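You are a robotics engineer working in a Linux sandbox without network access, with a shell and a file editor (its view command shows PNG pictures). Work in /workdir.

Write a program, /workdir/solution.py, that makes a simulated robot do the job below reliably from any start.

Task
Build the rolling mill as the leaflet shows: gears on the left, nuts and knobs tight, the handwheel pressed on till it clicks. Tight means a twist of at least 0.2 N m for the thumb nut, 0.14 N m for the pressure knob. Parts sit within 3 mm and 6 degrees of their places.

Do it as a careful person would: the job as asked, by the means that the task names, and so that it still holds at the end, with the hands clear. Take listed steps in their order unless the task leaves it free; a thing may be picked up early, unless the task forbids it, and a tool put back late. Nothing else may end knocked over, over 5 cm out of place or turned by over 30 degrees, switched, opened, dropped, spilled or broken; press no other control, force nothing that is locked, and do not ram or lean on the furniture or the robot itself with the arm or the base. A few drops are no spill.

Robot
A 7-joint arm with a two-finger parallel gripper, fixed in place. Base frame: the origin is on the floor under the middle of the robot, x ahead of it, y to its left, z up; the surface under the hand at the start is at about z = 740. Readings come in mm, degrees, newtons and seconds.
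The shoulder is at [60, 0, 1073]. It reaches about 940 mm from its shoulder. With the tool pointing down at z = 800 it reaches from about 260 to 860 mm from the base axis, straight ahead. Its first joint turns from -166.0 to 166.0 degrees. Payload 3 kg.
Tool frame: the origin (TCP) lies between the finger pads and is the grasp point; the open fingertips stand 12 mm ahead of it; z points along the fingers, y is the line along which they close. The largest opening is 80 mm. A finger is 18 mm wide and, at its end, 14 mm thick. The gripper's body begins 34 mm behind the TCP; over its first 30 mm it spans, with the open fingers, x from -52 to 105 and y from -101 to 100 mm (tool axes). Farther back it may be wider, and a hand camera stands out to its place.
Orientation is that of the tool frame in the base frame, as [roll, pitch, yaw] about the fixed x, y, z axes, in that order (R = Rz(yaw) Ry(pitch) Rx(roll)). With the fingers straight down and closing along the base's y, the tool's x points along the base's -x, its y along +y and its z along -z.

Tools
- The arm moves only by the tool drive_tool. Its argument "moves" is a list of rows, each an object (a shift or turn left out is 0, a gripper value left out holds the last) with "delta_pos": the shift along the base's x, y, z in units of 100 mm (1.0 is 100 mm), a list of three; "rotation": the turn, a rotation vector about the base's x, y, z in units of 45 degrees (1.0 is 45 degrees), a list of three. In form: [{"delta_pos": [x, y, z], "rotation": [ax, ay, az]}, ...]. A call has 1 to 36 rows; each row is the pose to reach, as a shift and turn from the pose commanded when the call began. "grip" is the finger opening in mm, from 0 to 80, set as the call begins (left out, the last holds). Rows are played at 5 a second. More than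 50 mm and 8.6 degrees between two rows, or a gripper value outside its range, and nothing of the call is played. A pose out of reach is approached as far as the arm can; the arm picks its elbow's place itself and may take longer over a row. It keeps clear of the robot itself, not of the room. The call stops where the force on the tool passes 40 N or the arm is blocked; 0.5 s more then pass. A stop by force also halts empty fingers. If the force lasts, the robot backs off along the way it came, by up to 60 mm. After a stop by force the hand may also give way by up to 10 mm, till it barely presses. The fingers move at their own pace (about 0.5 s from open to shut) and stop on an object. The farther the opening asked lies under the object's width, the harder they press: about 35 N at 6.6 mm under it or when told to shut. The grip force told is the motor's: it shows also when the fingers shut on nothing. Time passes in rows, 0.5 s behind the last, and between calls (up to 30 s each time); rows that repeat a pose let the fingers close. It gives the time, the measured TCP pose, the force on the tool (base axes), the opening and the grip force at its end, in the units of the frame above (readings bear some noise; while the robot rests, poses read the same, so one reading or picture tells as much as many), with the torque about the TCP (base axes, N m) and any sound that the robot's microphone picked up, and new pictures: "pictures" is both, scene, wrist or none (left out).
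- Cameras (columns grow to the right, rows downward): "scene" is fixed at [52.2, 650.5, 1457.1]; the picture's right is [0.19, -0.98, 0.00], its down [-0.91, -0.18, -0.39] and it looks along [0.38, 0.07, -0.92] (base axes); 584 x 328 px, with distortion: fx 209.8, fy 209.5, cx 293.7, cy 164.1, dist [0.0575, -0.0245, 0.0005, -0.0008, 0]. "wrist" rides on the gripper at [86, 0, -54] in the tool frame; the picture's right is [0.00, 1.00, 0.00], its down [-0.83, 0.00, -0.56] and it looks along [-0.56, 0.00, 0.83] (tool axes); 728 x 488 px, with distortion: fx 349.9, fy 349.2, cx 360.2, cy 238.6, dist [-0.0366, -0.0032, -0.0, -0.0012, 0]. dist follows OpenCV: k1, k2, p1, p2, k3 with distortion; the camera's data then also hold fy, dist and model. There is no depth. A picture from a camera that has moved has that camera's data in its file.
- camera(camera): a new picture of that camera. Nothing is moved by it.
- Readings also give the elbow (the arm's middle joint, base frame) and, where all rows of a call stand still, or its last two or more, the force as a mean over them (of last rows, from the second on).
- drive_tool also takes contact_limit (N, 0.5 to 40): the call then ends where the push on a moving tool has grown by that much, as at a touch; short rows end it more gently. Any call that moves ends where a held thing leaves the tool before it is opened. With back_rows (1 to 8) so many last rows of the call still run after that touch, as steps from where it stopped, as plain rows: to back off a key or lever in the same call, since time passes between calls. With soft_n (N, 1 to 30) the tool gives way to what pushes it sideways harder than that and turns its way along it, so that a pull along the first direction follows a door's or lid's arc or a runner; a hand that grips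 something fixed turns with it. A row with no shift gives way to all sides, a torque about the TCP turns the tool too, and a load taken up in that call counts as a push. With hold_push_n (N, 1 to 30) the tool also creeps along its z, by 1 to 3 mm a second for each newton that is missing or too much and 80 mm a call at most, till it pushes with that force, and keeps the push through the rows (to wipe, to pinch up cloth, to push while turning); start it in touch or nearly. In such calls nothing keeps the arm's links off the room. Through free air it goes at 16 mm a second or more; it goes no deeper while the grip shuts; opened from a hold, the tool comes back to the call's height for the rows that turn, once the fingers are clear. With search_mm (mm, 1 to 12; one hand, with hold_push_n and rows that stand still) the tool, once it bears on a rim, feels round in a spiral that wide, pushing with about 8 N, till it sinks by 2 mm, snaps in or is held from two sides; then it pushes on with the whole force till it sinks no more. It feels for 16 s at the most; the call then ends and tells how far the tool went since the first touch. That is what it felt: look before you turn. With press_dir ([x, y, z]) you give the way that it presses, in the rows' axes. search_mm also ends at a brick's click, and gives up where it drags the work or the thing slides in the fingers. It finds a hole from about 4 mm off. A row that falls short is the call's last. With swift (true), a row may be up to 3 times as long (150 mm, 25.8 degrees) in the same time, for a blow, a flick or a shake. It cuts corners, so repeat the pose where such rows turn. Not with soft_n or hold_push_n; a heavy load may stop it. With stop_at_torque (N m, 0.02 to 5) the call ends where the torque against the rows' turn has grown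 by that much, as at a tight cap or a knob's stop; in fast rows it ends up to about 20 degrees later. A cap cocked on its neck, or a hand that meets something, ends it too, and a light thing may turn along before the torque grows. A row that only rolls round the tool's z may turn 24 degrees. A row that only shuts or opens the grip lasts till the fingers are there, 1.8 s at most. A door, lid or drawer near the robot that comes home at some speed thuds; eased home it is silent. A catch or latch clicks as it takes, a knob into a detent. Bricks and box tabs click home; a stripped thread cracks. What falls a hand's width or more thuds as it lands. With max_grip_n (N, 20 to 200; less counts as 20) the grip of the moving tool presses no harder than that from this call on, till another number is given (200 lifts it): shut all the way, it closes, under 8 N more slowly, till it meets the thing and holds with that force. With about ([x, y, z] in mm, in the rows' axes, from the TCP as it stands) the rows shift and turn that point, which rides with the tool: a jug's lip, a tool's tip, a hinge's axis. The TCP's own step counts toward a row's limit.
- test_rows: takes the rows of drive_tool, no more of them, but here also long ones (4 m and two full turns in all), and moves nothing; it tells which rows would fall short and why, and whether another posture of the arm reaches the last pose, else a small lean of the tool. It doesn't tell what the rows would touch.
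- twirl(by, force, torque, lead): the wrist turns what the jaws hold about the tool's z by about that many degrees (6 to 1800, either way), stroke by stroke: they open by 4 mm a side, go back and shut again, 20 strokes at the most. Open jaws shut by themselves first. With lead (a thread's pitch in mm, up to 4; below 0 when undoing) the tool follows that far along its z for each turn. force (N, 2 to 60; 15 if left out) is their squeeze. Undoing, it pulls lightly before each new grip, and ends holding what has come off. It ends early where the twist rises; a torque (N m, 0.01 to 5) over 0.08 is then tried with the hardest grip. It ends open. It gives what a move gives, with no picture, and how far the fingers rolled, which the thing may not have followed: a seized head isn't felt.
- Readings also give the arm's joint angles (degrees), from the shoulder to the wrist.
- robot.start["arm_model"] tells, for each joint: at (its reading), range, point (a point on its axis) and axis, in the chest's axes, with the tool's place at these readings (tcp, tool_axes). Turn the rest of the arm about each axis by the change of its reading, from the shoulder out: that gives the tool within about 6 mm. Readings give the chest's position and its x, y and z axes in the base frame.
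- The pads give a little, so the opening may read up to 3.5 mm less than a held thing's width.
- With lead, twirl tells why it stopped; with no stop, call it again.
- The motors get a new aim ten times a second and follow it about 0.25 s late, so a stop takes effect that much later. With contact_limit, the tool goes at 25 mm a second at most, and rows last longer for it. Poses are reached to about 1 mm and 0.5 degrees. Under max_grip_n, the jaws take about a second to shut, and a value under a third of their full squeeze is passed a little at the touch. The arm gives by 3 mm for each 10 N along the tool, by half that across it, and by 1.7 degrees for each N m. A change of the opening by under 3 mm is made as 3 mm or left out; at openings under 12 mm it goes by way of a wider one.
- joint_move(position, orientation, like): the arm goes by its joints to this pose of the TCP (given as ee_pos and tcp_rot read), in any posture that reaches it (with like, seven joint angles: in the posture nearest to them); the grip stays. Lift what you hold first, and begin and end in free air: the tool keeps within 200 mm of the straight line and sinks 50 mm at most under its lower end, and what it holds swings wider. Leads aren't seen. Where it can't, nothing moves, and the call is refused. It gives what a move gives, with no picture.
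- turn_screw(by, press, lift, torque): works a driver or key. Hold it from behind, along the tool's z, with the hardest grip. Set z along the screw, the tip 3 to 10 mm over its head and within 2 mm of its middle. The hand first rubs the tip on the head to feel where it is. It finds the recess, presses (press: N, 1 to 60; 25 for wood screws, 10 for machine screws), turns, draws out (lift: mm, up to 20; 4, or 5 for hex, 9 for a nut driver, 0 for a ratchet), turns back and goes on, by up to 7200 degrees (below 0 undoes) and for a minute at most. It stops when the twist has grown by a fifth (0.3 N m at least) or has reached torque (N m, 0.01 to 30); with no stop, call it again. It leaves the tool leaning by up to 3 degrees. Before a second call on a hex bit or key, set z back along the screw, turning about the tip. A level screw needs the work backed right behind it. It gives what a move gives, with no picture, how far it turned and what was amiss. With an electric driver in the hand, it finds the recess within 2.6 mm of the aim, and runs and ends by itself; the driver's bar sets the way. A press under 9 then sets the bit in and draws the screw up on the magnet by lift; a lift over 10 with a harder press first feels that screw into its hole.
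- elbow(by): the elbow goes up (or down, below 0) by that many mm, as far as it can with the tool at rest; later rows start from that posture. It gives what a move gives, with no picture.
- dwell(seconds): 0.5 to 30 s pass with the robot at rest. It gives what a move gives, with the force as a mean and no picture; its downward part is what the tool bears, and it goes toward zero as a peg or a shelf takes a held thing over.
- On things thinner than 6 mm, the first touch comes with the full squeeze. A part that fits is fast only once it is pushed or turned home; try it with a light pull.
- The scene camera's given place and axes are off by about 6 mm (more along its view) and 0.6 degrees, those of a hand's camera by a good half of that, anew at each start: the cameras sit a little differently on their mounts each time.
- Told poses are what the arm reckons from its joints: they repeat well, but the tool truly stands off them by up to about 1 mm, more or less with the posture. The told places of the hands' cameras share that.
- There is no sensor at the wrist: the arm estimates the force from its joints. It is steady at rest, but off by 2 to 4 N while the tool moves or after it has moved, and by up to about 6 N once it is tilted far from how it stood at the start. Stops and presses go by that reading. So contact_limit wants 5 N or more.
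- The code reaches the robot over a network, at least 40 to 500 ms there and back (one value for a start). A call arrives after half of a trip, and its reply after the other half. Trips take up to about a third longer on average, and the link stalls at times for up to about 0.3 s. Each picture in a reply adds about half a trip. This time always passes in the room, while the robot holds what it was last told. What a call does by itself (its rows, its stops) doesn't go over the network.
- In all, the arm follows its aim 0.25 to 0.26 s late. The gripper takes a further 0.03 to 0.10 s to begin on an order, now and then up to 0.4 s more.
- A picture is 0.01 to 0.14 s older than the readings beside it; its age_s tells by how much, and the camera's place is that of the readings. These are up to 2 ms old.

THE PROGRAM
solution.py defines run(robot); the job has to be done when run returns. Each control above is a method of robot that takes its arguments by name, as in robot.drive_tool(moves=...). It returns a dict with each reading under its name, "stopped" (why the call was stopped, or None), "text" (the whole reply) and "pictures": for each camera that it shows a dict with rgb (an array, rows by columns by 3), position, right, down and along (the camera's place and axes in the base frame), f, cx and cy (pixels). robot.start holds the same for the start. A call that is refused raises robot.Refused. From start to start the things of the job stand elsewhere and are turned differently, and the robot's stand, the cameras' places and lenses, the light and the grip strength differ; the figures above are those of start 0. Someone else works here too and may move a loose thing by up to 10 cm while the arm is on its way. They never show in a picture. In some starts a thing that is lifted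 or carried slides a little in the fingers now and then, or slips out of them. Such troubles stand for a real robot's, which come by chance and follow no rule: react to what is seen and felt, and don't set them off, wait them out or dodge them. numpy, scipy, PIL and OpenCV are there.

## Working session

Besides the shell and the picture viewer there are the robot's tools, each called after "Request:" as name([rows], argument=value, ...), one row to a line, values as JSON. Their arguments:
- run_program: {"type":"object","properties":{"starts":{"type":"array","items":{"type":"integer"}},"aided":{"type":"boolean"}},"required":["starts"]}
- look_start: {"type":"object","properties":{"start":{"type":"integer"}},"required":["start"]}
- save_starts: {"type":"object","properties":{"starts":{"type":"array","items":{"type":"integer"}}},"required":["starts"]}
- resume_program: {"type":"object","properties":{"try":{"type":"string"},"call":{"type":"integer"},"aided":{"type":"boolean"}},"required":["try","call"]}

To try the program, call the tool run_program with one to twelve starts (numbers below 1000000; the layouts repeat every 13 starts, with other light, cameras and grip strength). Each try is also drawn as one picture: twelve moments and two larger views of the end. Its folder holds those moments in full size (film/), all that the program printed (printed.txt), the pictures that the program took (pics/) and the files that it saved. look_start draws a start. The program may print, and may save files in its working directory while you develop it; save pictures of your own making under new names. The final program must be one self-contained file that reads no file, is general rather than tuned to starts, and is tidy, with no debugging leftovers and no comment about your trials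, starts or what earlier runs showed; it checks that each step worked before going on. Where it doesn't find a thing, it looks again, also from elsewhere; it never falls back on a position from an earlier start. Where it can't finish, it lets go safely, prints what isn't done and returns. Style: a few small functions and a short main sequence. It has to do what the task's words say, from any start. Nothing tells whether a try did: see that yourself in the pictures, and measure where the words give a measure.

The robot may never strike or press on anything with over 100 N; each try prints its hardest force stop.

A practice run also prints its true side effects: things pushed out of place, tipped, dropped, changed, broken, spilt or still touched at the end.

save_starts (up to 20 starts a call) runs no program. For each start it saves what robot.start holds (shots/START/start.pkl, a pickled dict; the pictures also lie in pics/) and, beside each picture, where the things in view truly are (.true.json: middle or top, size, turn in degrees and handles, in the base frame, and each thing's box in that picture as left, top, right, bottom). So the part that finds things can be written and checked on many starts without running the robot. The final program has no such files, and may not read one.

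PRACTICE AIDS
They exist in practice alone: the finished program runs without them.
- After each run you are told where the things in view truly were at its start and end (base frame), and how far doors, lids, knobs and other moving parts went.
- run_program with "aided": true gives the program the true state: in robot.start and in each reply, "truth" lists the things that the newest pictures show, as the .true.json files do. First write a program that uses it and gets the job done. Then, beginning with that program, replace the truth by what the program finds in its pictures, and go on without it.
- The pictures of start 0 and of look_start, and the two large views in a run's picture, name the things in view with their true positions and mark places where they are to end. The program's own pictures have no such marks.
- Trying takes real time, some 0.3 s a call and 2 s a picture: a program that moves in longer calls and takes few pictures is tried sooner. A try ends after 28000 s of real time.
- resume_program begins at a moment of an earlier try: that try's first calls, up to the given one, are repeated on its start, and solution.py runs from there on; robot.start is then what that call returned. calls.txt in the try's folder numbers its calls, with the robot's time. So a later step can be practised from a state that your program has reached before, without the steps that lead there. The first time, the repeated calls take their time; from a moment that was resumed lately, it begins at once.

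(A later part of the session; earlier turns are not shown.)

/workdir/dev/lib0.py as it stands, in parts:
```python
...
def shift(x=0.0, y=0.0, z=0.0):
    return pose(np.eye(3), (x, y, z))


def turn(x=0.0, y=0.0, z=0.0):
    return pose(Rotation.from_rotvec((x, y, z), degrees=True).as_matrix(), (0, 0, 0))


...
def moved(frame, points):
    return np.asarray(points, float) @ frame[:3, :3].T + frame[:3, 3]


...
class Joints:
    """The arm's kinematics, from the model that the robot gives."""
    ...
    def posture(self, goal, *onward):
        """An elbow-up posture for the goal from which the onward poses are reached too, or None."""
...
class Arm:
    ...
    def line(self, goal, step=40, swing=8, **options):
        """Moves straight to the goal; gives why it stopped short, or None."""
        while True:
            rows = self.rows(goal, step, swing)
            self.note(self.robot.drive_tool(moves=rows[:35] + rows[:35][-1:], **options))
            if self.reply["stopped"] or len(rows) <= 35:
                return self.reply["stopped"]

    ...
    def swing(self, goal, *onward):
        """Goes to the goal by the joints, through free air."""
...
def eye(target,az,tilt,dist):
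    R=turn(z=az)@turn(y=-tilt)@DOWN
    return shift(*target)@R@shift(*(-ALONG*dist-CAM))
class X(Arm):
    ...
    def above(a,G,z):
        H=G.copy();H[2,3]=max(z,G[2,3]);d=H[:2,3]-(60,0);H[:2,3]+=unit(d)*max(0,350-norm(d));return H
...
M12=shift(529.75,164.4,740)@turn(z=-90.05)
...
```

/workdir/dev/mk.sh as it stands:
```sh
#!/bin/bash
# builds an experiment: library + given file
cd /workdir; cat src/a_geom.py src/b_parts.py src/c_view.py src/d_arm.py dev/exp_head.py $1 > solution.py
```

View /workdir/dev/a.png

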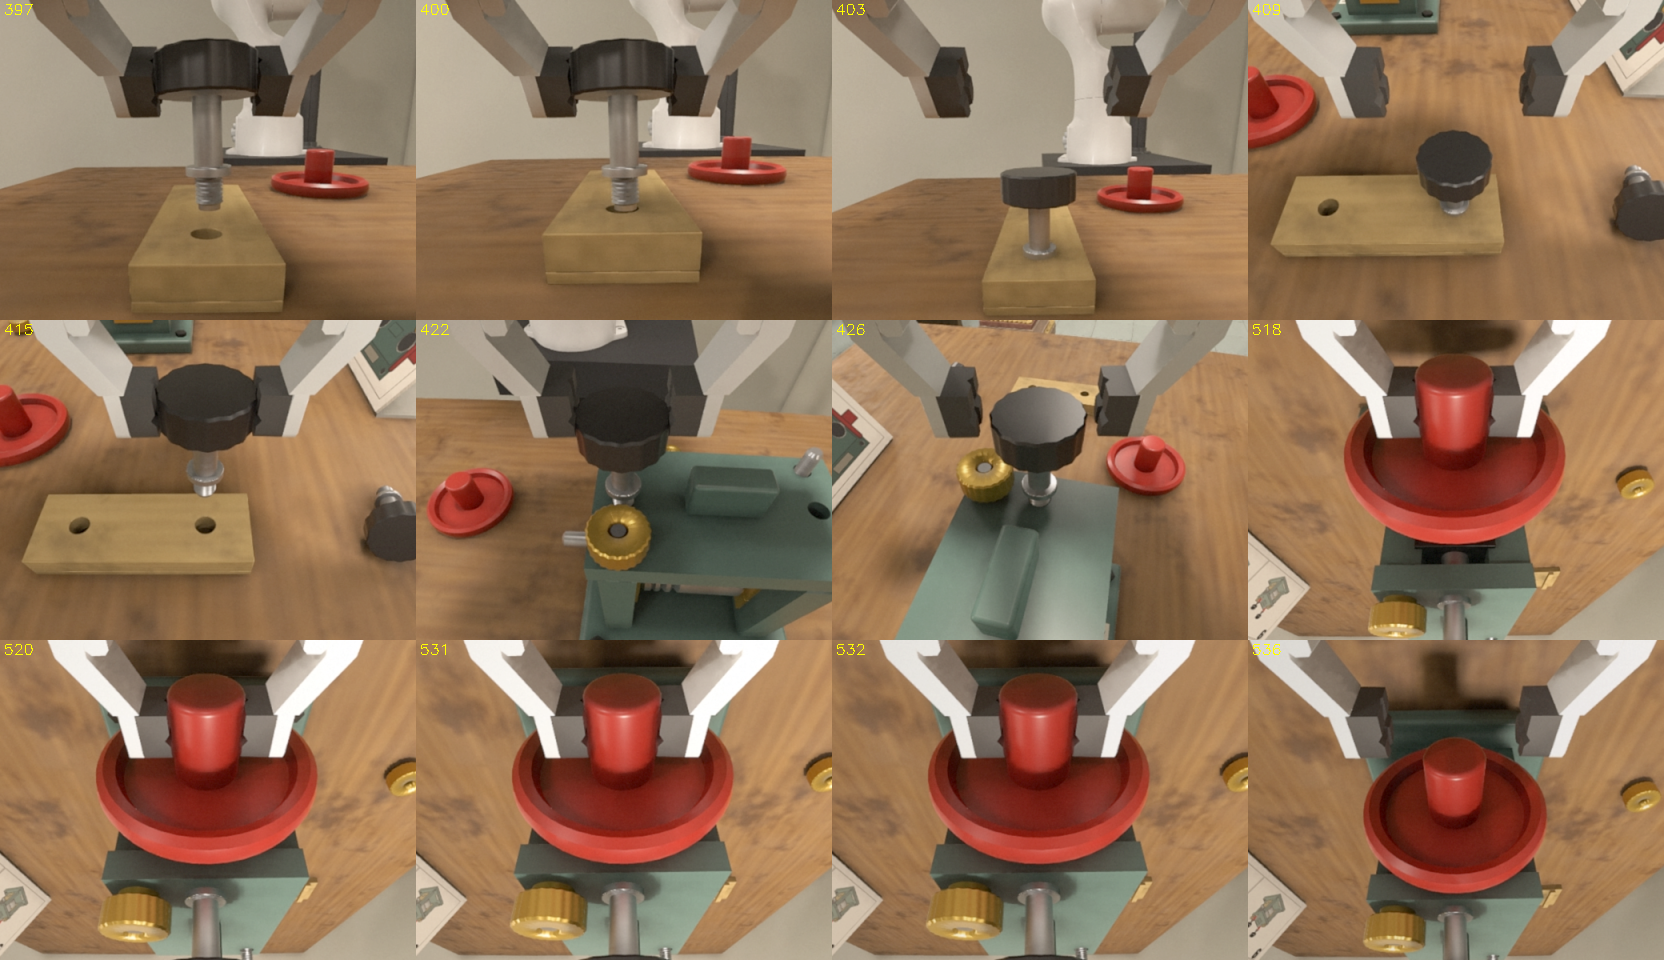

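```bash
cd /workdir; python - <<'EOF'
import pickle,numpy as np,cv2,json
ims=[]
for i in range(13):
    s=pickle.load(open(f'shots/{i}/start.pkl','rb'))
    print(i,s['ee_pos'],s['tcp_rot'],s['chest position'],np.round(s['pictures']['scene']['position']),s['joint angles'])
    ims.append(cv2.resize(s['pictures']['wrist']['rgb'][...,::-1],None,fx=.55,fy=.55,interpolation=cv2.INTER_AREA))
ims+=[ims[0]*0]*2
cv2.imwrite('dev/a.png',np.vstack([np.hstack(ims[i:i+5]) for i in range(0,15,5)]))
EOF
```

```text
0 [349.0, 437.4, 1037.5] [-179.9, 0.0, 180.0] [-0.0, 0.1, 1073.1] [  52.  650. 1457.] [56.4, -1.8, 0.1, 125.9, 0.0, 56.0, 56.6]
1 [-99.1, 474.7, 1130.2] [180.0, 0.0, 180.0] [-0.1, -0.2, 1073.2] [ 402. -495. 1460.] [77.0, -11.9, 29.4, 121.3, 6.2, 69.3, 103.6]
2 [352.2, 353.0, 1132.1] [180.0, -0.1, -180.0] [0.1, 0.0, 1073.0] [ 398.  648. 1458.] [49.5, -17.8, 0.7, 128.6, 0.3, 69.2, 50.1]
3 [371.0, 217.7, 1117.5] [-180.0, 0.0, 180.0] [0.0, -0.1, 1073.0] [  53.  500. 1459.] [34.3, -31.8, 0.6, 142.8, 0.3, 69.0, 34.7]
4 [181.0, 337.1, 1064.7] [-180.0, 0.0, -180.0] [-0.1, -0.1, 1072.9] [ 398.  501. 1453.] [69.4, -33.8, 0.8, 152.1, 0.5, 61.6, 69.8]
5 [203.2, 400.0, 1105.4] [180.0, 0.0, 180.0] [0.0, 0.1, 1073.0] [ 400.  499. 1458.] [69.5, -22.9, 0.8, 137.3, 0.3, 65.6, 70.0]
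6 [494.0, 259.7, 1114.3] [-180.0, 0.0, 180.0] [-0.1, 0.0, 1073.1] [ 222. -496. 1459.] [30.1, -8.9, 0.7, 122.3, 0.1, 66.6, 30.8]
7 [372.0, 311.7, 1053.5] [180.0, 0.0, 179.9] [0.1, 0.1, 1073.2] [ 220.  648. 1457.] [44.9, -17.2, 0.1, 140.0, 0.0, 57.1, 45.0]
8 [394.2, 332.8, 1118.7] [179.9, 0.0, 179.9] [0.0, -0.0, 1072.9] [ 402. -646. 1459.] [43.4, -15.0, 1.3, 128.0, 0.5, 67.0, 44.6]
9 [96.4, 423.7, 1090.9] [179.9, 0.1, -180.0] [0.1, -0.1, 1073.0] [ 400.  647. 1459.] [71.9, -22.8, 12.1, 138.9, 5.2, 63.4, 80.9]
10 [401.0, 88.0, 1105.2] [180.0, 0.0, 180.0] [-0.0, -0.1, 1073.2] [ 399.  498. 1457.] [13.4, -36.9, 0.9, 148.2, 0.6, 68.6, 13.9]
11 [154.4, 416.9, 1142.2] [180.0, 0.0, -180.0] [-0.2, -0.1, 1072.9] [ 401. -495. 1460.] [76.6, -23.5, 0.6, 132.5, 0.2, 71.1, 77.0]
12 [421.5, -22.3, 1134.2] [180.0, -0.1, 180.0] [0.1, 0.2, 1072.8] [ 222. -496. 1459.] [-1.9, -35.6, -1.4, 143.1, -0.9, 72.6, -2.7]
```

View /workdir/dev/a.png

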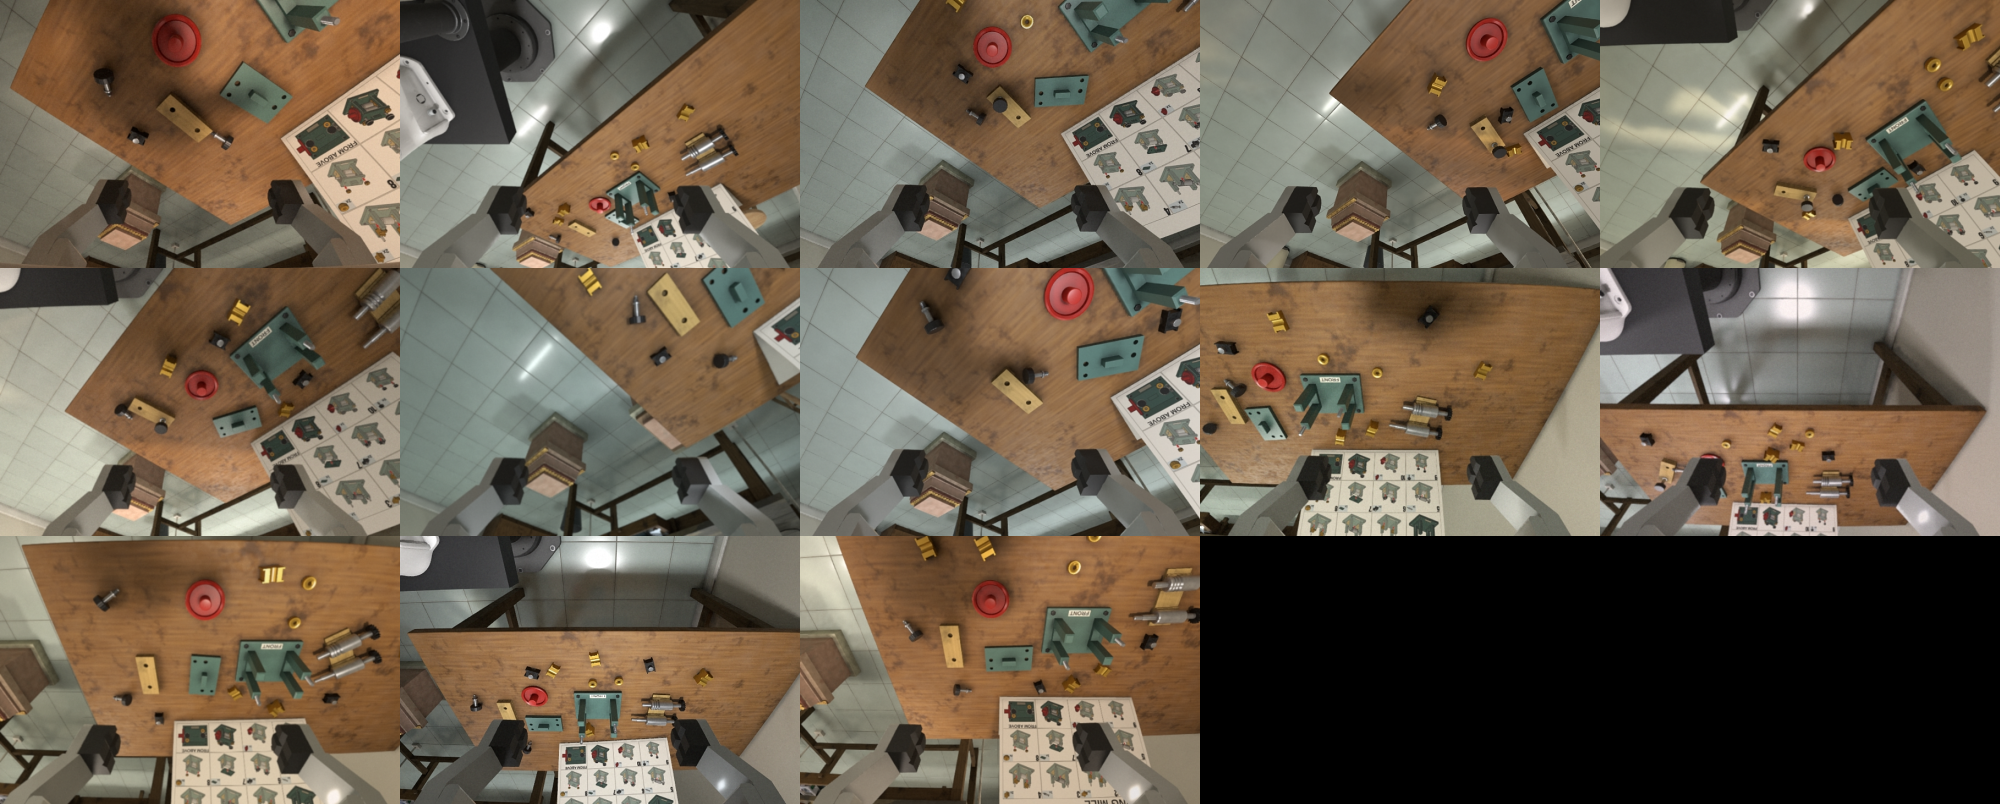

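```bash
cd /workdir; cat > dev/e6.py <<'EOF'
def run(robot):
    a=X(robot,M12); out=[]
    a.line(a.above(a.tool,1130))
    for b in (90,55,20,-15):
        t=moved(shift(60,0,740)@turn(z=b),(520,0,0))
        a.swing(eye(t,b+180,-34,480)); r=robot.camera(camera='wrist'); out.append((r['pictures']['wrist'],r['truth']))
    pickle.dump(out,open('fan.pkl','wb'))
EOF
bash dev/mk.sh dev/e6.py; cat > dev/t1.py <<'EOF'
import sys; sys.path.insert(0,'dev')
from lib0 import *
s=pickle.load(open('shots/12/start.pkl','rb')); J=Joints(s)
for b in (90,55,20,-15):
    t=moved(shift(60,0,740)@turn(z=b),(520,0,0)); G=eye(t,b+180,-34,480); print(G[:3,3],J.posture(G))
EOF
python dev/t1.py
```

```text
[  60.    480.56 1127.08] [  90.03  -27.84    0.    151.08   -0.02   22.75 -179.96]
[ 335.64  393.65 1127.08] [  55.02  -27.84    0.    151.08    0.     22.75 -179.99]
[ 511.58  164.36 1127.08] [  20.    -27.83    0.    151.08    0.02   22.75 -180.02]
[ 524.19 -124.38 1127.08] [ -15.    -27.81    0.    151.06    0.03   22.75 -180.04]
```

Request:
run_program(starts=[13,14,15,16,17,18,19,20,21,22,23,24], aided=true)

```text
start 13: the program ran to its end; ended at 13 s after 9 calls; force stops 0; side effects: none; picture: runs/024_start13/film.png
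truly, at the start (base frame, mm): short bearing middle [251.0, 831.0, 749.0], turned -142.0 degrees; tall bearing middle [65.0, 647.0, 756.0], turned -52.0 degrees; black bearing middle [-76.0, 704.0, 754.0], turned 150.0 degrees; short bearing middle [226.0, 322.0, 749.0], turned -58.0 degrees; tall bearing middle [206.0, 433.0, 756.0], turned -19.0 degrees; black bearing middle [512.0, 302.0, 754.0], turned 148.0 degrees; grooved roller middle [18.0, 767.0, 764.0], turned 46.0 degrees; plain roller middle [75.0, 817.0, 764.0], turned -130.0 degrees; mill bridge middle [413.0, 550.0, 756.0], turned -122.0 degrees; thumb nut middle [90.0, 700.0, 747.0], turned 140.0 degrees; pressure knob middle [390.0, 264.0, 752.0], turned -55.0 degrees; thumb nut middle [47.0, 547.0, 747.0], turned -38.0 degrees; pressure knob middle [514.0, 486.0, 752.0], turned -130.0 degrees; red handwheel middle [317.0, 400.0, 758.0], turned -61.0 degrees; screw holder middle [467.0, 410.0, 748.0], turned -45.0 degrees
truly, at the end (base frame, mm): short bearing middle [251.0, 831.0, 749.0], turned -142.0 degrees; tall bearing middle [65.0, 647.0, 756.0], turned -52.0 degrees; black bearing middle [-76.0, 704.0, 754.0], turned 150.0 degrees; short bearing middle [226.0, 322.0, 749.0], turned -58.0 degrees; tall bearing middle [206.0, 433.0, 756.0], turned -19.0 degrees; black bearing middle [512.0, 302.0, 754.0], turned 148.0 degrees; grooved roller middle [18.0, 767.0, 764.0], turned 46.0 degrees; plain roller middle [75.0, 817.0, 764.0], turned -130.0 degrees; mill bridge middle [413.0, 550.0, 756.0], turned -122.0 degrees; thumb nut middle [90.0, 700.0, 747.0], turned 140.0 degrees; pressure knob middle [390.0, 264.0, 752.0], turned -55.0 degrees; thumb nut middle [47.0, 547.0, 747.0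], turned -38.0 degrees; pressure knob middle [514.0, 486.0, 752.0], turned -130.0 degrees; red handwheel middle [317.0, 400.0, 758.0], turned -61.0 degrees

start 14: the program ran to its end; ended at 13 s after 9 calls; force stops 0; side effects: none; picture: runs/024_start14/film.png
truly, at the start (base frame, mm): short bearing middle [53.0, 701.0, 749.0], turned 70.0 degrees; tall bearing middle [149.0, 595.0, 756.0], turned -148.0 degrees; black bearing middle [395.0, 744.0, 754.0], turned -68.0 degrees; short bearing middle [553.0, 316.0, 749.0], turned 151.0 degrees; tall bearing middle [460.0, 349.0, 756.0], turned 38.0 degrees; black bearing middle [493.0, 207.0, 754.0], turned 112.0 degrees; grooved roller middle [154.0, 771.0, 764.0], turned 39.0 degrees; plain roller middle [217.0, 812.0, 764.0], turned -138.0 degrees; mill bridge middle [536.0, 573.0, 756.0], turned 48.0 degrees; thumb nut middle [199.0, 525.0, 747.0], turned -148.0 degrees; pressure knob middle [681.0, 284.0, 752.0], turned -40.0 degrees; thumb nut middle [244.0, 591.0, 747.0], turned 14.0 degrees; pressure knob middle [727.0, 555.0, 752.0], turned -3.0 degrees; red handwheel middle [445.0, 483.0, 758.0], turned -46.0 degrees
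truly, at the end (base frame, mm): short bearing middle [53.0, 701.0, 749.0], turned 70.0 degrees; tall bearing middle [149.0, 595.0, 756.0], turned -148.0 degrees; black bearing middle [395.0, 744.0, 754.0], turned -68.0 degrees; short bearing middle [553.0, 316.0, 749.0], turned 151.0 degrees; tall bearing middle [460.0, 349.0, 756.0], turned 38.0 degrees; black bearing middle [493.0, 207.0, 754.0], turned 112.0 degrees; grooved roller middle [154.0, 771.0, 764.0], turned 39.0 degrees; plain roller middle [217.0, 812.0, 764.0], turned -138.0 degrees; mill bridge middle [536.0, 573.0, 756.0], turned 48.0 degrees; thumb nut middle [199.0, 525.0, 747.0], turned -148.0 degrees; pressure knob middle [681.0, 284.0, 752.0], turned -40.0 degrees; thumb nut middle [244.0, 591.0, 747.0], turned 14.0 degrees; pressure knob middle [727.0, 555.0, 752.0], turned -3.0 degrees; red handwheel middle [445.0, 483.0, 758.0], turned -46.0 degrees

start 15: the program ran to its end; ended at 14 s after 9 calls; force stops 0; side effects: none; picture: runs/024_start15/film.png
truly, at the start (base frame, mm): short bearing middle [194.0, 452.0, 749.0], turned -64.0 degrees; tall bearing middle [79.0, 657.0, 756.0], turned 87.0 degrees; black bearing middle [-29.0, 723.0, 754.0], turned -103.0 degrees; short bearing middle [136.0, 487.0, 749.0], turned -24.0 degrees; tall bearing middle [256.0, 276.0, 756.0], turned -129.0 degrees; black bearing middle [403.0, 269.0, 754.0], turned 143.0 degrees; grooved roller middle [151.0, 702.0, 764.0], turned 54.0 degrees; plain roller middle [201.0, 758.0, 764.0], turned -123.0 degrees; mill bridge middle [445.0, 501.0, 756.0], turned 94.0 degrees; thumb nut middle [80.0, 524.0, 747.0], turned -63.0 degrees; pressure knob middle [462.0, 355.0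, 770.0], turned -47.0 degrees; thumb nut middle [295.0, 407.0, 747.0], turned -38.0 degrees; pressure knob middle [509.0, 291.0, 752.0], turned -116.0 degrees; red handwheel middle [346.0, 338.0, 758.0], turned -144.0 degrees; screw holder middle [488.0, 379.0, 748.0], turned -47.0 degrees
truly, at the end (base frame, mm): short bearing middle [194.0, 452.0, 749.0], turned -64.0 degrees; tall bearing middle [79.0, 657.0, 756.0], turned 87.0 degrees; black bearing middle [-29.0, 723.0, 754.0], turned -103.0 degrees; short bearing middle [136.0, 487.0, 749.0], turned -24.0 degrees; tall bearing middle [256.0, 276.0, 756.0], turned -129.0 degrees; black bearing middle [403.0, 269.0, 754.0], turned 143.0 degrees; grooved roller middle [151.0, 702.0, 764.0], turned 54.0 degrees; plain roller middle [201.0, 758.0, 764.0], turned -123.0 degrees; mill bridge middle [445.0, 501.0, 756.0], turned 94.0 degrees; thumb nut middle [80.0, 524.0, 747.0], turned -63.0 degrees; pressure knob middle [462.0, 355.0, 770.0], turned -47.0 degrees; thumb nut middle [295.0, 407.0, 747.0], turned -38.0 degrees; pressure knob middle [509.0, 291.0, 752.0], turned -116.0 degrees; red handwheel middle [346.0, 338.0, 758.0], turned -144.0 degrees

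start 16: the program ran to its end; ended at 14 s after 9 calls; force stops 0; side effects: none; picture: runs/024_start16/film.png
truly, at the start (base frame, mm): short bearing middle [153.0, 596.0, 749.0], turned -169.0 degrees; tall bearing middle [28.0, 700.0, 756.0], turned 53.0 degrees; black bearing middle [83.0, 630.0, 754.0], turned 126.0 degrees; short bearing middle [638.0, 559.0, 749.0], turned -154.0 degrees; tall bearing middle [439.0, 308.0, 756.0], turned 69.0 degrees; black bearing middle [521.0, 497.0, 754.0], turned 97.0 degrees; grooved roller middle [101.0, 765.0, 764.0], turned 26.0 degrees; plain roller middle [171.0, 791.0, 764.0], turned -151.0 degrees; mill bridge middle [470.0, 556.0, 756.0], turned 41.0 degrees; thumb nut middle [108.0, 477.0, 747.0], turned -84.0 degrees; pressure knob middle [548.0, 318.0, 752.0], turned -54.0 degrees; thumb nut middle [203.0, 572.0, 747.0], turned -138.0 degrees; pressure knob middle [610.0, 490.0, 770.0], turned -49.0 degrees; red handwheel middle [347.0, 402.0, 758.0], turned -30.0 degrees
truly, at the end (base frame, mm): short bearing middle [153.0, 596.0, 749.0], turned -169.0 degrees; tall bearing middle [28.0, 700.0, 756.0], turned 53.0 degrees; black bearing middle [83.0, 630.0, 754.0], turned 126.0 degrees; short bearing middle [638.0, 559.0, 749.0], turned -154.0 degrees; tall bearing middle [439.0, 308.0, 756.0], turned 69.0 degrees; black bearing middle [521.0, 497.0, 754.0], turned 97.0 degrees; grooved roller middle [101.0, 765.0, 764.0], turned 26.0 degrees; plain roller middle [171.0, 791.0, 764.0], turned -151.0 degrees; mill bridge middle [470.0, 556.0, 756.0], turned 41.0 degrees; thumb nut middle [108.0, 477.0, 747.0], turned -84.0 degrees; pressure knob middle [548.0, 318.0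, 752.0], turned -54.0 degrees; thumb nut middle [203.0, 572.0, 747.0], turned -138.0 degrees; pressure knob middle [610.0, 490.0, 770.0], turned -49.0 degrees; red handwheel middle [347.0, 402.0, 758.0], turned -30.0 degrees

start 17: the program ran to its end; ended at 14 s after 9 calls; force stops 0; side effects: none; picture: runs/024_start17/film.png
truly, at the start (base frame, mm): short bearing middle [145.0, 645.0, 749.0], turned -139.0 degrees; tall bearing middle [60.0, 630.0, 756.0], turned 72.0 degrees; black bearing middle [469.0, 662.0, 754.0], turned 144.0 degrees; short bearing middle [682.0, 378.0, 749.0], turned -136.0 degrees; tall bearing middle [372.0, 444.0, 756.0], turned -179.0 degrees; black bearing middle [394.0, 275.0, 754.0], turned -6.0 degrees; grooved roller middle [172.0, 747.0, 764.0], turned 55.0 degrees; plain roller middle [220.0, 804.0, 764.0], turned -122.0 degrees; mill bridge middle [542.0, 558.0, 756.0], turned -42.0 degrees; thumb nut middle [196.0, 596.0, 747.0], turned 5.0 degrees; pressure knob middle [612.0, 468.0, 752.0], turned 55.0 degrees; thumb nut middle [234.0, 637.0, 747.0], turned -136.0 degrees; pressure knob middle [579.0, 367.0, 770.0], turned -16.0 degrees; red handwheel middle [441.0, 397.0, 758.0], turned -43.0 degrees; roller rest middle [196.0, 776.0, 746.0], turned -31.0 degrees
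truly, at the end (base frame, mm): short bearing middle [145.0, 645.0, 749.0], turned -139.0 degrees; tall bearing middle [60.0, 630.0, 756.0], turned 72.0 degrees; black bearing middle [469.0, 662.0, 754.0], turned 144.0 degrees; short bearing middle [682.0, 378.0, 749.0], turned -136.0 degrees; tall bearing middle [372.0, 444.0, 756.0], turned -179.0 degrees; black bearing middle [394.0, 275.0, 754.0], turned -6.0 degrees; grooved roller middle [172.0, 747.0, 764.0], turned 55.0 degrees; plain roller middle [220.0, 804.0, 764.0], turned -122.0 degrees; mill bridge middle [542.0, 558.0, 756.0], turned -42.0 degrees; thumb nut middle [196.0, 596.0, 747.0], turned 5.0 degrees; pressure knob middle [612.0, 468.0, 752.0], turned 55.0 degrees; thumb nut middle [234.0, 637.0, 747.0], turned -136.0 degrees; pressure knob middle [579.0, 367.0, 770.0], turned -16.0 degrees; red handwheel middle [441.0, 397.0, 758.0], turned -43.0 degrees

start 18: the program ran to its end; ended at 15 s after 9 calls; force stops 0; side effects: none; picture: runs/024_start18/film.png
truly, at the start (base frame, mm): short bearing middle [8.0, 572.0, 749.0], turned -85.0 degrees; tall bearing middle [174.0, 474.0, 756.0], turned -116.0 degrees; black bearing middle [327.0, 653.0, 754.0], turned 65.0 degrees; short bearing middle [420.0, 635.0, 749.0], turned 79.0 degrees; tall bearing middle [289.0, 330.0, 756.0], turned 65.0 degrees; black bearing middle [233.0, 443.0, 754.0], turned -26.0 degrees; grooved roller middle [125.0, 747.0, 764.0], turned 52.0 degrees; plain roller middle [176.0, 802.0, 764.0], turned -124.0 degrees; mill bridge middle [467.0, 508.0, 756.0], turned -68.0 degrees; thumb nut middle [68.0, 551.0, 747.0], turned 107.0 degrees; pressure knob middle [431.0, 200.0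, 752.0], turned 32.0 degrees; thumb nut middle [38.0, 486.0, 747.0], turned -57.0 degrees; pressure knob middle [450.0, 300.0, 770.0], turned -35.0 degrees; red handwheel middle [347.0, 405.0, 758.0], turned -25.0 degrees; roller rest middle [150.0, 775.0, 746.0], turned -34.0 degrees; screw holder middle [430.0, 272.0, 748.0], turned -35.0 degrees
truly, at the end (base frame, mm): short bearing middle [8.0, 572.0, 749.0], turned -85.0 degrees; tall bearing middle [174.0, 474.0, 756.0], turned -116.0 degrees; black bearing middle [327.0, 653.0, 754.0], turned 65.0 degrees; short bearing middle [420.0, 635.0, 749.0], turned 79.0 degrees; tall bearing middle [289.0, 330.0, 756.0], turned 65.0 degrees; black bearing middle [233.0, 443.0, 754.0], turned -26.0 degrees; mill bridge middle [467.0, 508.0, 756.0], turned -68.0 degrees; pressure knob middle [431.0, 200.0, 752.0], turned 32.0 degrees; thumb nut middle [38.0, 486.0, 747.0], turned -57.0 degrees; pressure knob middle [450.0, 300.0, 770.0], turned -35.0 degrees; red handwheel middle [347.0, 405.0, 758.0], turned -25.0 degrees

start 19: the program ran to its end; ended at 14 s after 9 calls; force stops 0; side effects: none; picture: runs/024_start19/film.png
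truly, at the start (base frame, mm): short bearing middle [327.0, 665.0, 749.0], turned -119.0 degrees; tall bearing middle [286.0, 755.0, 756.0], turned -136.0 degrees; black bearing middle [-77.0, 796.0, 754.0], turned 149.0 degrees; short bearing middle [424.0, 244.0, 749.0], turned 126.0 degrees; tall bearing middle [370.0, 607.0, 756.0], turned 83.0 degrees; black bearing middle [572.0, 402.0, 754.0], turned -141.0 degrees; grooved roller middle [46.0, 769.0, 764.0], turned 35.0 degrees; plain roller middle [111.0, 807.0, 764.0], turned -142.0 degrees; mill bridge middle [436.0, 526.0, 756.0], turned 45.0 degrees; pressure knob middle [473.0, 335.0, 752.0], turned -173.0 degrees; thumb nut middle [214.0, 430.0, 747.0], turned 117.0 degrees; pressure knob middle [577.0, 560.0, 752.0], turned 108.0 degrees; red handwheel middle [332.0, 404.0, 758.0], turned -63.0 degrees; screw holder middle [467.0, 410.0, 748.0], turned -45.0 degrees
truly, at the end (base frame, mm): short bearing middle [327.0, 665.0, 749.0], turned -119.0 degrees; tall bearing middle [286.0, 755.0, 756.0], turned -136.0 degrees; black bearing middle [-77.0, 796.0, 754.0], turned 149.0 degrees; short bearing middle [424.0, 244.0, 749.0], turned 126.0 degrees; tall bearing middle [370.0, 607.0, 756.0], turned 83.0 degrees; black bearing middle [572.0, 402.0, 754.0], turned -141.0 degrees; grooved roller middle [46.0, 769.0, 764.0], turned 35.0 degrees; plain roller middle [111.0, 807.0, 764.0], turned -142.0 degrees; mill bridge middle [436.0, 526.0, 756.0], turned 45.0 degrees; pressure knob middle [473.0, 335.0, 752.0], turned -173.0 degrees; thumb nut middle [214.0, 430.0, 747.0], turned 117.0 degrees; pressure knob middle [577.0, 560.0, 752.0], turned 108.0 degrees; red handwheel middle [332.0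, 404.0, 758.0], turned -63.0 degrees

start 20: the program ran to its end; ended at 14 s after 9 calls; force stops 0; side effects: none; picture: runs/024_start20/film.png
truly, at the start (base frame, mm): short bearing middle [4.0, 583.0, 749.0], turned 66.0 degrees; tall bearing middle [93.0, 638.0, 756.0], turned -35.0 degrees; black bearing middle [357.0, 629.0, 754.0], turned -76.0 degrees; short bearing middle [238.0, 388.0, 749.0], turned -116.0 degrees; tall bearing middle [226.0, 474.0, 756.0], turned 49.0 degrees; black bearing middle [290.0, 249.0, 754.0], turned -127.0 degrees; grooved roller middle [142.0, 731.0, 764.0], turned 29.0 degrees; plain roller middle [210.0, 761.0, 764.0], turned -148.0 degrees; mill bridge middle [434.0, 536.0, 756.0], turned -78.0 degrees; thumb nut middle [84.0, 496.0, 747.0], turned -107.0 degrees; pressure knob middle [355.0, 191.0, 752.0], turned -98.0 degrees; thumb nut middle [114.0, 453.0, 747.0], turned 135.0 degrees; pressure knob middle [469.0, 393.0, 752.0], turned 117.0 degrees; red handwheel middle [320.0, 431.0, 758.0], turned -65.0 degrees; screw holder middle [512.0, 356.0, 748.0], turned -45.0 degrees; leaflet middle [464.0, 794.0, 873.0], turned -49.0 degrees
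truly, at the end (base frame, mm): short bearing middle [4.0, 583.0, 749.0], turned 66.0 degrees; tall bearing middle [93.0, 638.0, 756.0], turned -35.0 degrees; black bearing middle [357.0, 629.0, 754.0], turned -76.0 degrees; short bearing middle [238.0, 388.0, 749.0], turned -116.0 degrees; tall bearing middle [226.0, 474.0, 756.0], turned 49.0 degrees; black bearing middle [290.0, 249.0, 754.0], turned -127.0 degrees; grooved roller middle [142.0, 731.0, 764.0], turned 29.0 degrees; plain roller middle [210.0, 761.0, 764.0], turned -148.0 degrees; mill bridge middle [434.0, 536.0, 756.0], turned -78.0 degrees; thumb nut middle [84.0, 496.0, 747.0], turned -107.0 degrees; pressure knob middle [355.0, 191.0, 752.0], turned -98.0 degrees; thumb nut middle [114.0, 453.0, 747.0], turned 135.0 degrees; pressure knob middle [469.0, 393.0, 752.0], turned 117.0 degrees; red handwheel middle [320.0, 431.0, 758.0], turned -65.0 degrees

start 21: the program ran to its end; ended at 12 s after 9 calls; force stops 0; side effects: none; picture: runs/024_start21/film.png
truly, at the start (base frame, mm): short bearing middle [508.0, 543.0, 749.0], turned 71.0 degrees; tall bearing middle [694.0, 259.0, 756.0], turned -115.0 degrees; black bearing middle [385.0, 397.0, 754.0], turned -129.0 degrees; short bearing middle [393.0, 78.0, 749.0], turned -81.0 degrees; tall bearing middle [728.0, 161.0, 756.0], turned -103.0 degrees; black bearing middle [450.0, -65.0, 754.0], turned 174.0 degrees; grooved roller middle [621.0, 413.0, 764.0], turned -16.0 degrees; plain roller middle [691.0, 385.0, 764.0], turned 167.0 degrees; mill bridge middle [687.0, -59.0, 756.0], turned -175.0 degrees; thumb nut middle [514.0, 284.0, 747.0], turned -120.0 degrees; pressure knob middle [553.0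, -97.0, 752.0], turned -128.0 degrees; thumb nut middle [479.0, 158.0, 747.0], turned -71.0 degrees; pressure knob middle [714.0, -252.0, 752.0], turned -37.0 degrees; red handwheel middle [530.0, 6.0, 758.0], turned -80.0 degrees
truly, at the end (base frame, mm): short bearing middle [508.0, 543.0, 749.0], turned 71.0 degrees; tall bearing middle [694.0, 259.0, 756.0], turned -115.0 degrees; black bearing middle [385.0, 397.0, 754.0], turned -129.0 degrees; short bearing middle [393.0, 78.0, 749.0], turned -81.0 degrees; tall bearing middle [728.0, 161.0, 756.0], turned -103.0 degrees; black bearing middle [450.0, -65.0, 754.0], turned 174.0 degrees; grooved roller middle [621.0, 413.0, 764.0], turned -16.0 degrees; plain roller middle [691.0, 385.0, 764.0], turned 167.0 degrees; mill bridge middle [687.0, -59.0, 756.0], turned -175.0 degrees; thumb nut middle [514.0, 284.0, 747.0], turned -120.0 degrees; pressure knob middle [553.0, -97.0, 752.0], turned -128.0 degrees; thumb nut middle [479.0, 158.0, 747.0], turned -71.0 degrees; pressure knob middle [714.0, -252.0, 752.0], turned -37.0 degrees; red handwheel middle [530.0, 6.0, 758.0], turned -80.0 degrees; screw holder middle [620.0, -140.0, 748.0], turned -90.0 degrees

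start 22: the program ran to its end; ended at 11 s after 9 calls; force stops 0; side effects: none; picture: runs/024_start22/film.png
truly, at the start (base frame, mm): short bearing middle [446.0, 419.0, 749.0], turned 161.0 degrees; tall bearing middle [726.0, 301.0, 756.0], turned 178.0 degrees; black bearing middle [490.0, 516.0, 754.0], turned -174.0 degrees; short bearing middle [383.0, 358.0, 749.0], turned -124.0 degrees; tall bearing middle [478.0, 342.0, 756.0], turned -31.0 degrees; black bearing middle [426.0, -28.0, 754.0], turned -96.0 degrees; grooved roller middle [602.0, 540.0, 764.0], turned -3.0 degrees; plain roller middle [676.0, 529.0, 764.0], turned 180.0 degrees; mill bridge middle [682.0, 105.0, 756.0], turned -175.0 degrees; thumb nut middle [393.0, 455.0, 747.0], turned -155.0 degrees; pressure knob middle [559.0, 32.0, 759.0], turned 72.0 degrees; thumb nut middle [440.0, 210.0, 747.0], turned 69.0 degrees; pressure knob middle [613.0, -44.0, 770.0], turned -118.0 degrees; red handwheel middle [533.0, 140.0, 758.0], turned -116.0 degrees; screw holder middle [582.0, -28.0, 748.0], turned -118.0 degrees
truly, at the end (base frame, mm): short bearing middle [446.0, 419.0, 749.0], turned 161.0 degrees; tall bearing middle [726.0, 301.0, 756.0], turned 178.0 degrees; black bearing middle [490.0, 516.0, 754.0], turned -174.0 degrees; short bearing middle [383.0, 358.0, 749.0], turned -124.0 degrees; tall bearing middle [478.0, 342.0, 756.0], turned -31.0 degrees; black bearing middle [426.0, -28.0, 754.0], turned -96.0 degrees; grooved roller middle [602.0, 540.0, 764.0], turned -3.0 degrees; plain roller middle [676.0, 529.0, 764.0], turned 180.0 degrees; mill bridge middle [682.0, 105.0, 756.0], turned -175.0 degrees; thumb nut middle [393.0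, 455.0, 747.0], turned -155.0 degrees; pressure knob middle [559.0, 32.0, 759.0], turned 72.0 degrees; thumb nut middle [440.0, 210.0, 747.0], turned 69.0 degrees; pressure knob middle [613.0, -44.0, 770.0], turned -118.0 degrees; red handwheel middle [533.0, 140.0, 758.0], turned -116.0 degrees; screw holder middle [582.0, -28.0, 748.0], turned -118.0 degrees

start 23: the program ran to its end; ended at 12 s after 9 calls; force stops 0; side effects: none; picture: runs/024_start23/film.png
truly, at the start (base frame, mm): short bearing middle [546.0, 627.0, 749.0], turned 111.0 degrees; tall bearing middle [375.0, 229.0, 756.0], turned 6.0 degrees; black bearing middle [707.0, 482.0, 754.0], turned 0.0 degrees; short bearing middle [683.0, 194.0, 749.0], turned -52.0 degrees; tall bearing middle [738.0, 320.0, 756.0], turned 46.0 degrees; black bearing middle [789.0, -30.0, 754.0], turned 89.0 degrees; grooved roller middle [523.0, 435.0, 764.0], turned 28.0 degrees; plain roller middle [592.0, 464.0, 764.0], turned -149.0 degrees; mill bridge middle [625.0, 105.0, 756.0], turned -5.0 degrees; thumb nut middle [391.0, 312.0, 747.0], turned -63.0 degrees; pressure knob middle [419.0, -92.0, 752.0], turned 177.0 degrees; thumb nut middle [474.0, 304.0, 747.0], turned -19.0 degrees; pressure knob middle [702.0, -130.0, 752.0], turned -86.0 degrees; red handwheel middle [429.0, 105.0, 758.0], turned -34.0 degrees
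truly, at the end (base frame, mm): short bearing middle [546.0, 627.0, 749.0], turned 111.0 degrees; tall bearing middle [375.0, 229.0, 756.0], turned 6.0 degrees; black bearing middle [707.0, 482.0, 754.0], turned 0.0 degrees; short bearing middle [683.0, 194.0, 749.0], turned -52.0 degrees; tall bearing middle [738.0, 320.0, 756.0], turned 46.0 degrees; black bearing middle [789.0, -30.0, 754.0], turned 89.0 degrees; grooved roller middle [523.0, 435.0, 764.0], turned 28.0 degrees; plain roller middle [592.0, 464.0, 764.0], turned -149.0 degrees; mill bridge middle [625.0, 105.0, 756.0], turned -5.0 degrees; thumb nut middle [391.0, 312.0, 747.0], turned -63.0 degrees; pressure knob middle [419.0, -92.0, 752.0], turned 177.0 degrees; thumb nut middle [474.0, 304.0, 747.0], turned -19.0 degrees; pressure knob middle [702.0, -130.0, 752.0], turned -86.0 degrees; red handwheel middle [429.0, 105.0, 758.0], turned -34.0 degrees; screw holder middle [620.0, -40.0, 748.0], turned -90.0 degrees

start 24: the program ran to its end; ended at 14 s after 9 calls; force stops 0; side effects: none; picture: runs/024_start24/film.png
truly, at the start (base frame, mm): short bearing middle [349.0, 407.0, 749.0], turned -80.0 degrees; tall bearing middle [408.0, 723.0, 756.0], turned -119.0 degrees; black bearing middle [370.0, 560.0, 754.0], turned 109.0 degrees; short bearing middle [387.0, 287.0, 749.0], turned -124.0 degrees; tall bearing middle [642.0, 381.0, 756.0], turned -59.0 degrees; black bearing middle [396.0, 226.0, 754.0], turned 160.0 degrees; grooved roller middle [512.0, 621.0, 764.0], turned -7.0 degrees; plain roller middle [585.0, 605.0, 764.0], turned 176.0 degrees; mill bridge middle [622.0, 224.0, 756.0], turned -91.0 degrees; thumb nut middle [425.0, 477.0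, 747.0], turned 166.0 degrees; pressure knob middle [510.0, 16.0, 752.0], turned 163.0 degrees; thumb nut middle [434.0, 399.0, 747.0], turned -109.0 degrees; pressure knob middle [752.0, 140.0, 752.0], turned 152.0 degrees; red handwheel middle [490.0, 214.0, 758.0], turned 94.0 degrees
truly, at the end (base frame, mm): short bearing middle [349.0, 407.0, 749.0], turned -80.0 degrees; tall bearing middle [408.0, 723.0, 756.0], turned -119.0 degrees; black bearing middle [370.0, 560.0, 754.0], turned 109.0 degrees; short bearing middle [387.0, 287.0, 749.0], turned -124.0 degrees; tall bearing middle [642.0, 381.0, 756.0], turned -59.0 degrees; black bearing middle [396.0, 226.0, 754.0], turned 160.0 degrees; grooved roller middle [512.0, 621.0, 764.0], turned -7.0 degrees; plain roller middle [585.0, 605.0, 764.0], turned 176.0 degrees; mill bridge middle [622.0, 224.0, 756.0], turned -91.0 degrees; thumb nut middle [425.0, 477.0, 747.0], turned 166.0 degrees; pressure knob middle [510.0, 16.0, 752.0], turned 163.0 degrees; thumb nut middle [434.0, 399.0, 747.0], turned -109.0 degrees; pressure knob middle [752.0, 140.0, 752.0], turned 152.0 degrees; red handwheel middle [490.0, 214.0, 758.0], turned 94.0 degrees; screw holder middle [570.0, 110.0, 748.0], turned -90.0 degrees
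```

```bash
cd /workdir; ls runs; python - <<'EOF'
import pickle,numpy as np,cv2,glob
fs=sorted(glob.glob('runs/*/fan.pkl'))
rows=[]
for f in fs:
    rows.append(np.hstack([cv2.resize(p['rgb'][...,::-1],None,fx=.34,fy=.34,interpolation=cv2.INTER_AREA) for p,t in pickle.load(open(f,'rb'))]))
cv2.imwrite('dev/a.png',np.vstack([np.hstack(rows[i:i+2]) for i in range(0,12,2)]))
EOF
```

```text
002_start1
003_start12
004_start12
005_start12
006_start12
007_start12
008_start12
009_start12
010_start12
011_start12
012_start12
013_start12
014_start12
015_start12
016_start12
017_start12
018_start12
019_start12
020_start12
021_start12
022_start12
023_start12
024_start13
024_start14
024_start15
024_start16
024_start17
024_start18
024_start19
024_start20
024_start21
024_start22
024_start23
024_start24
```

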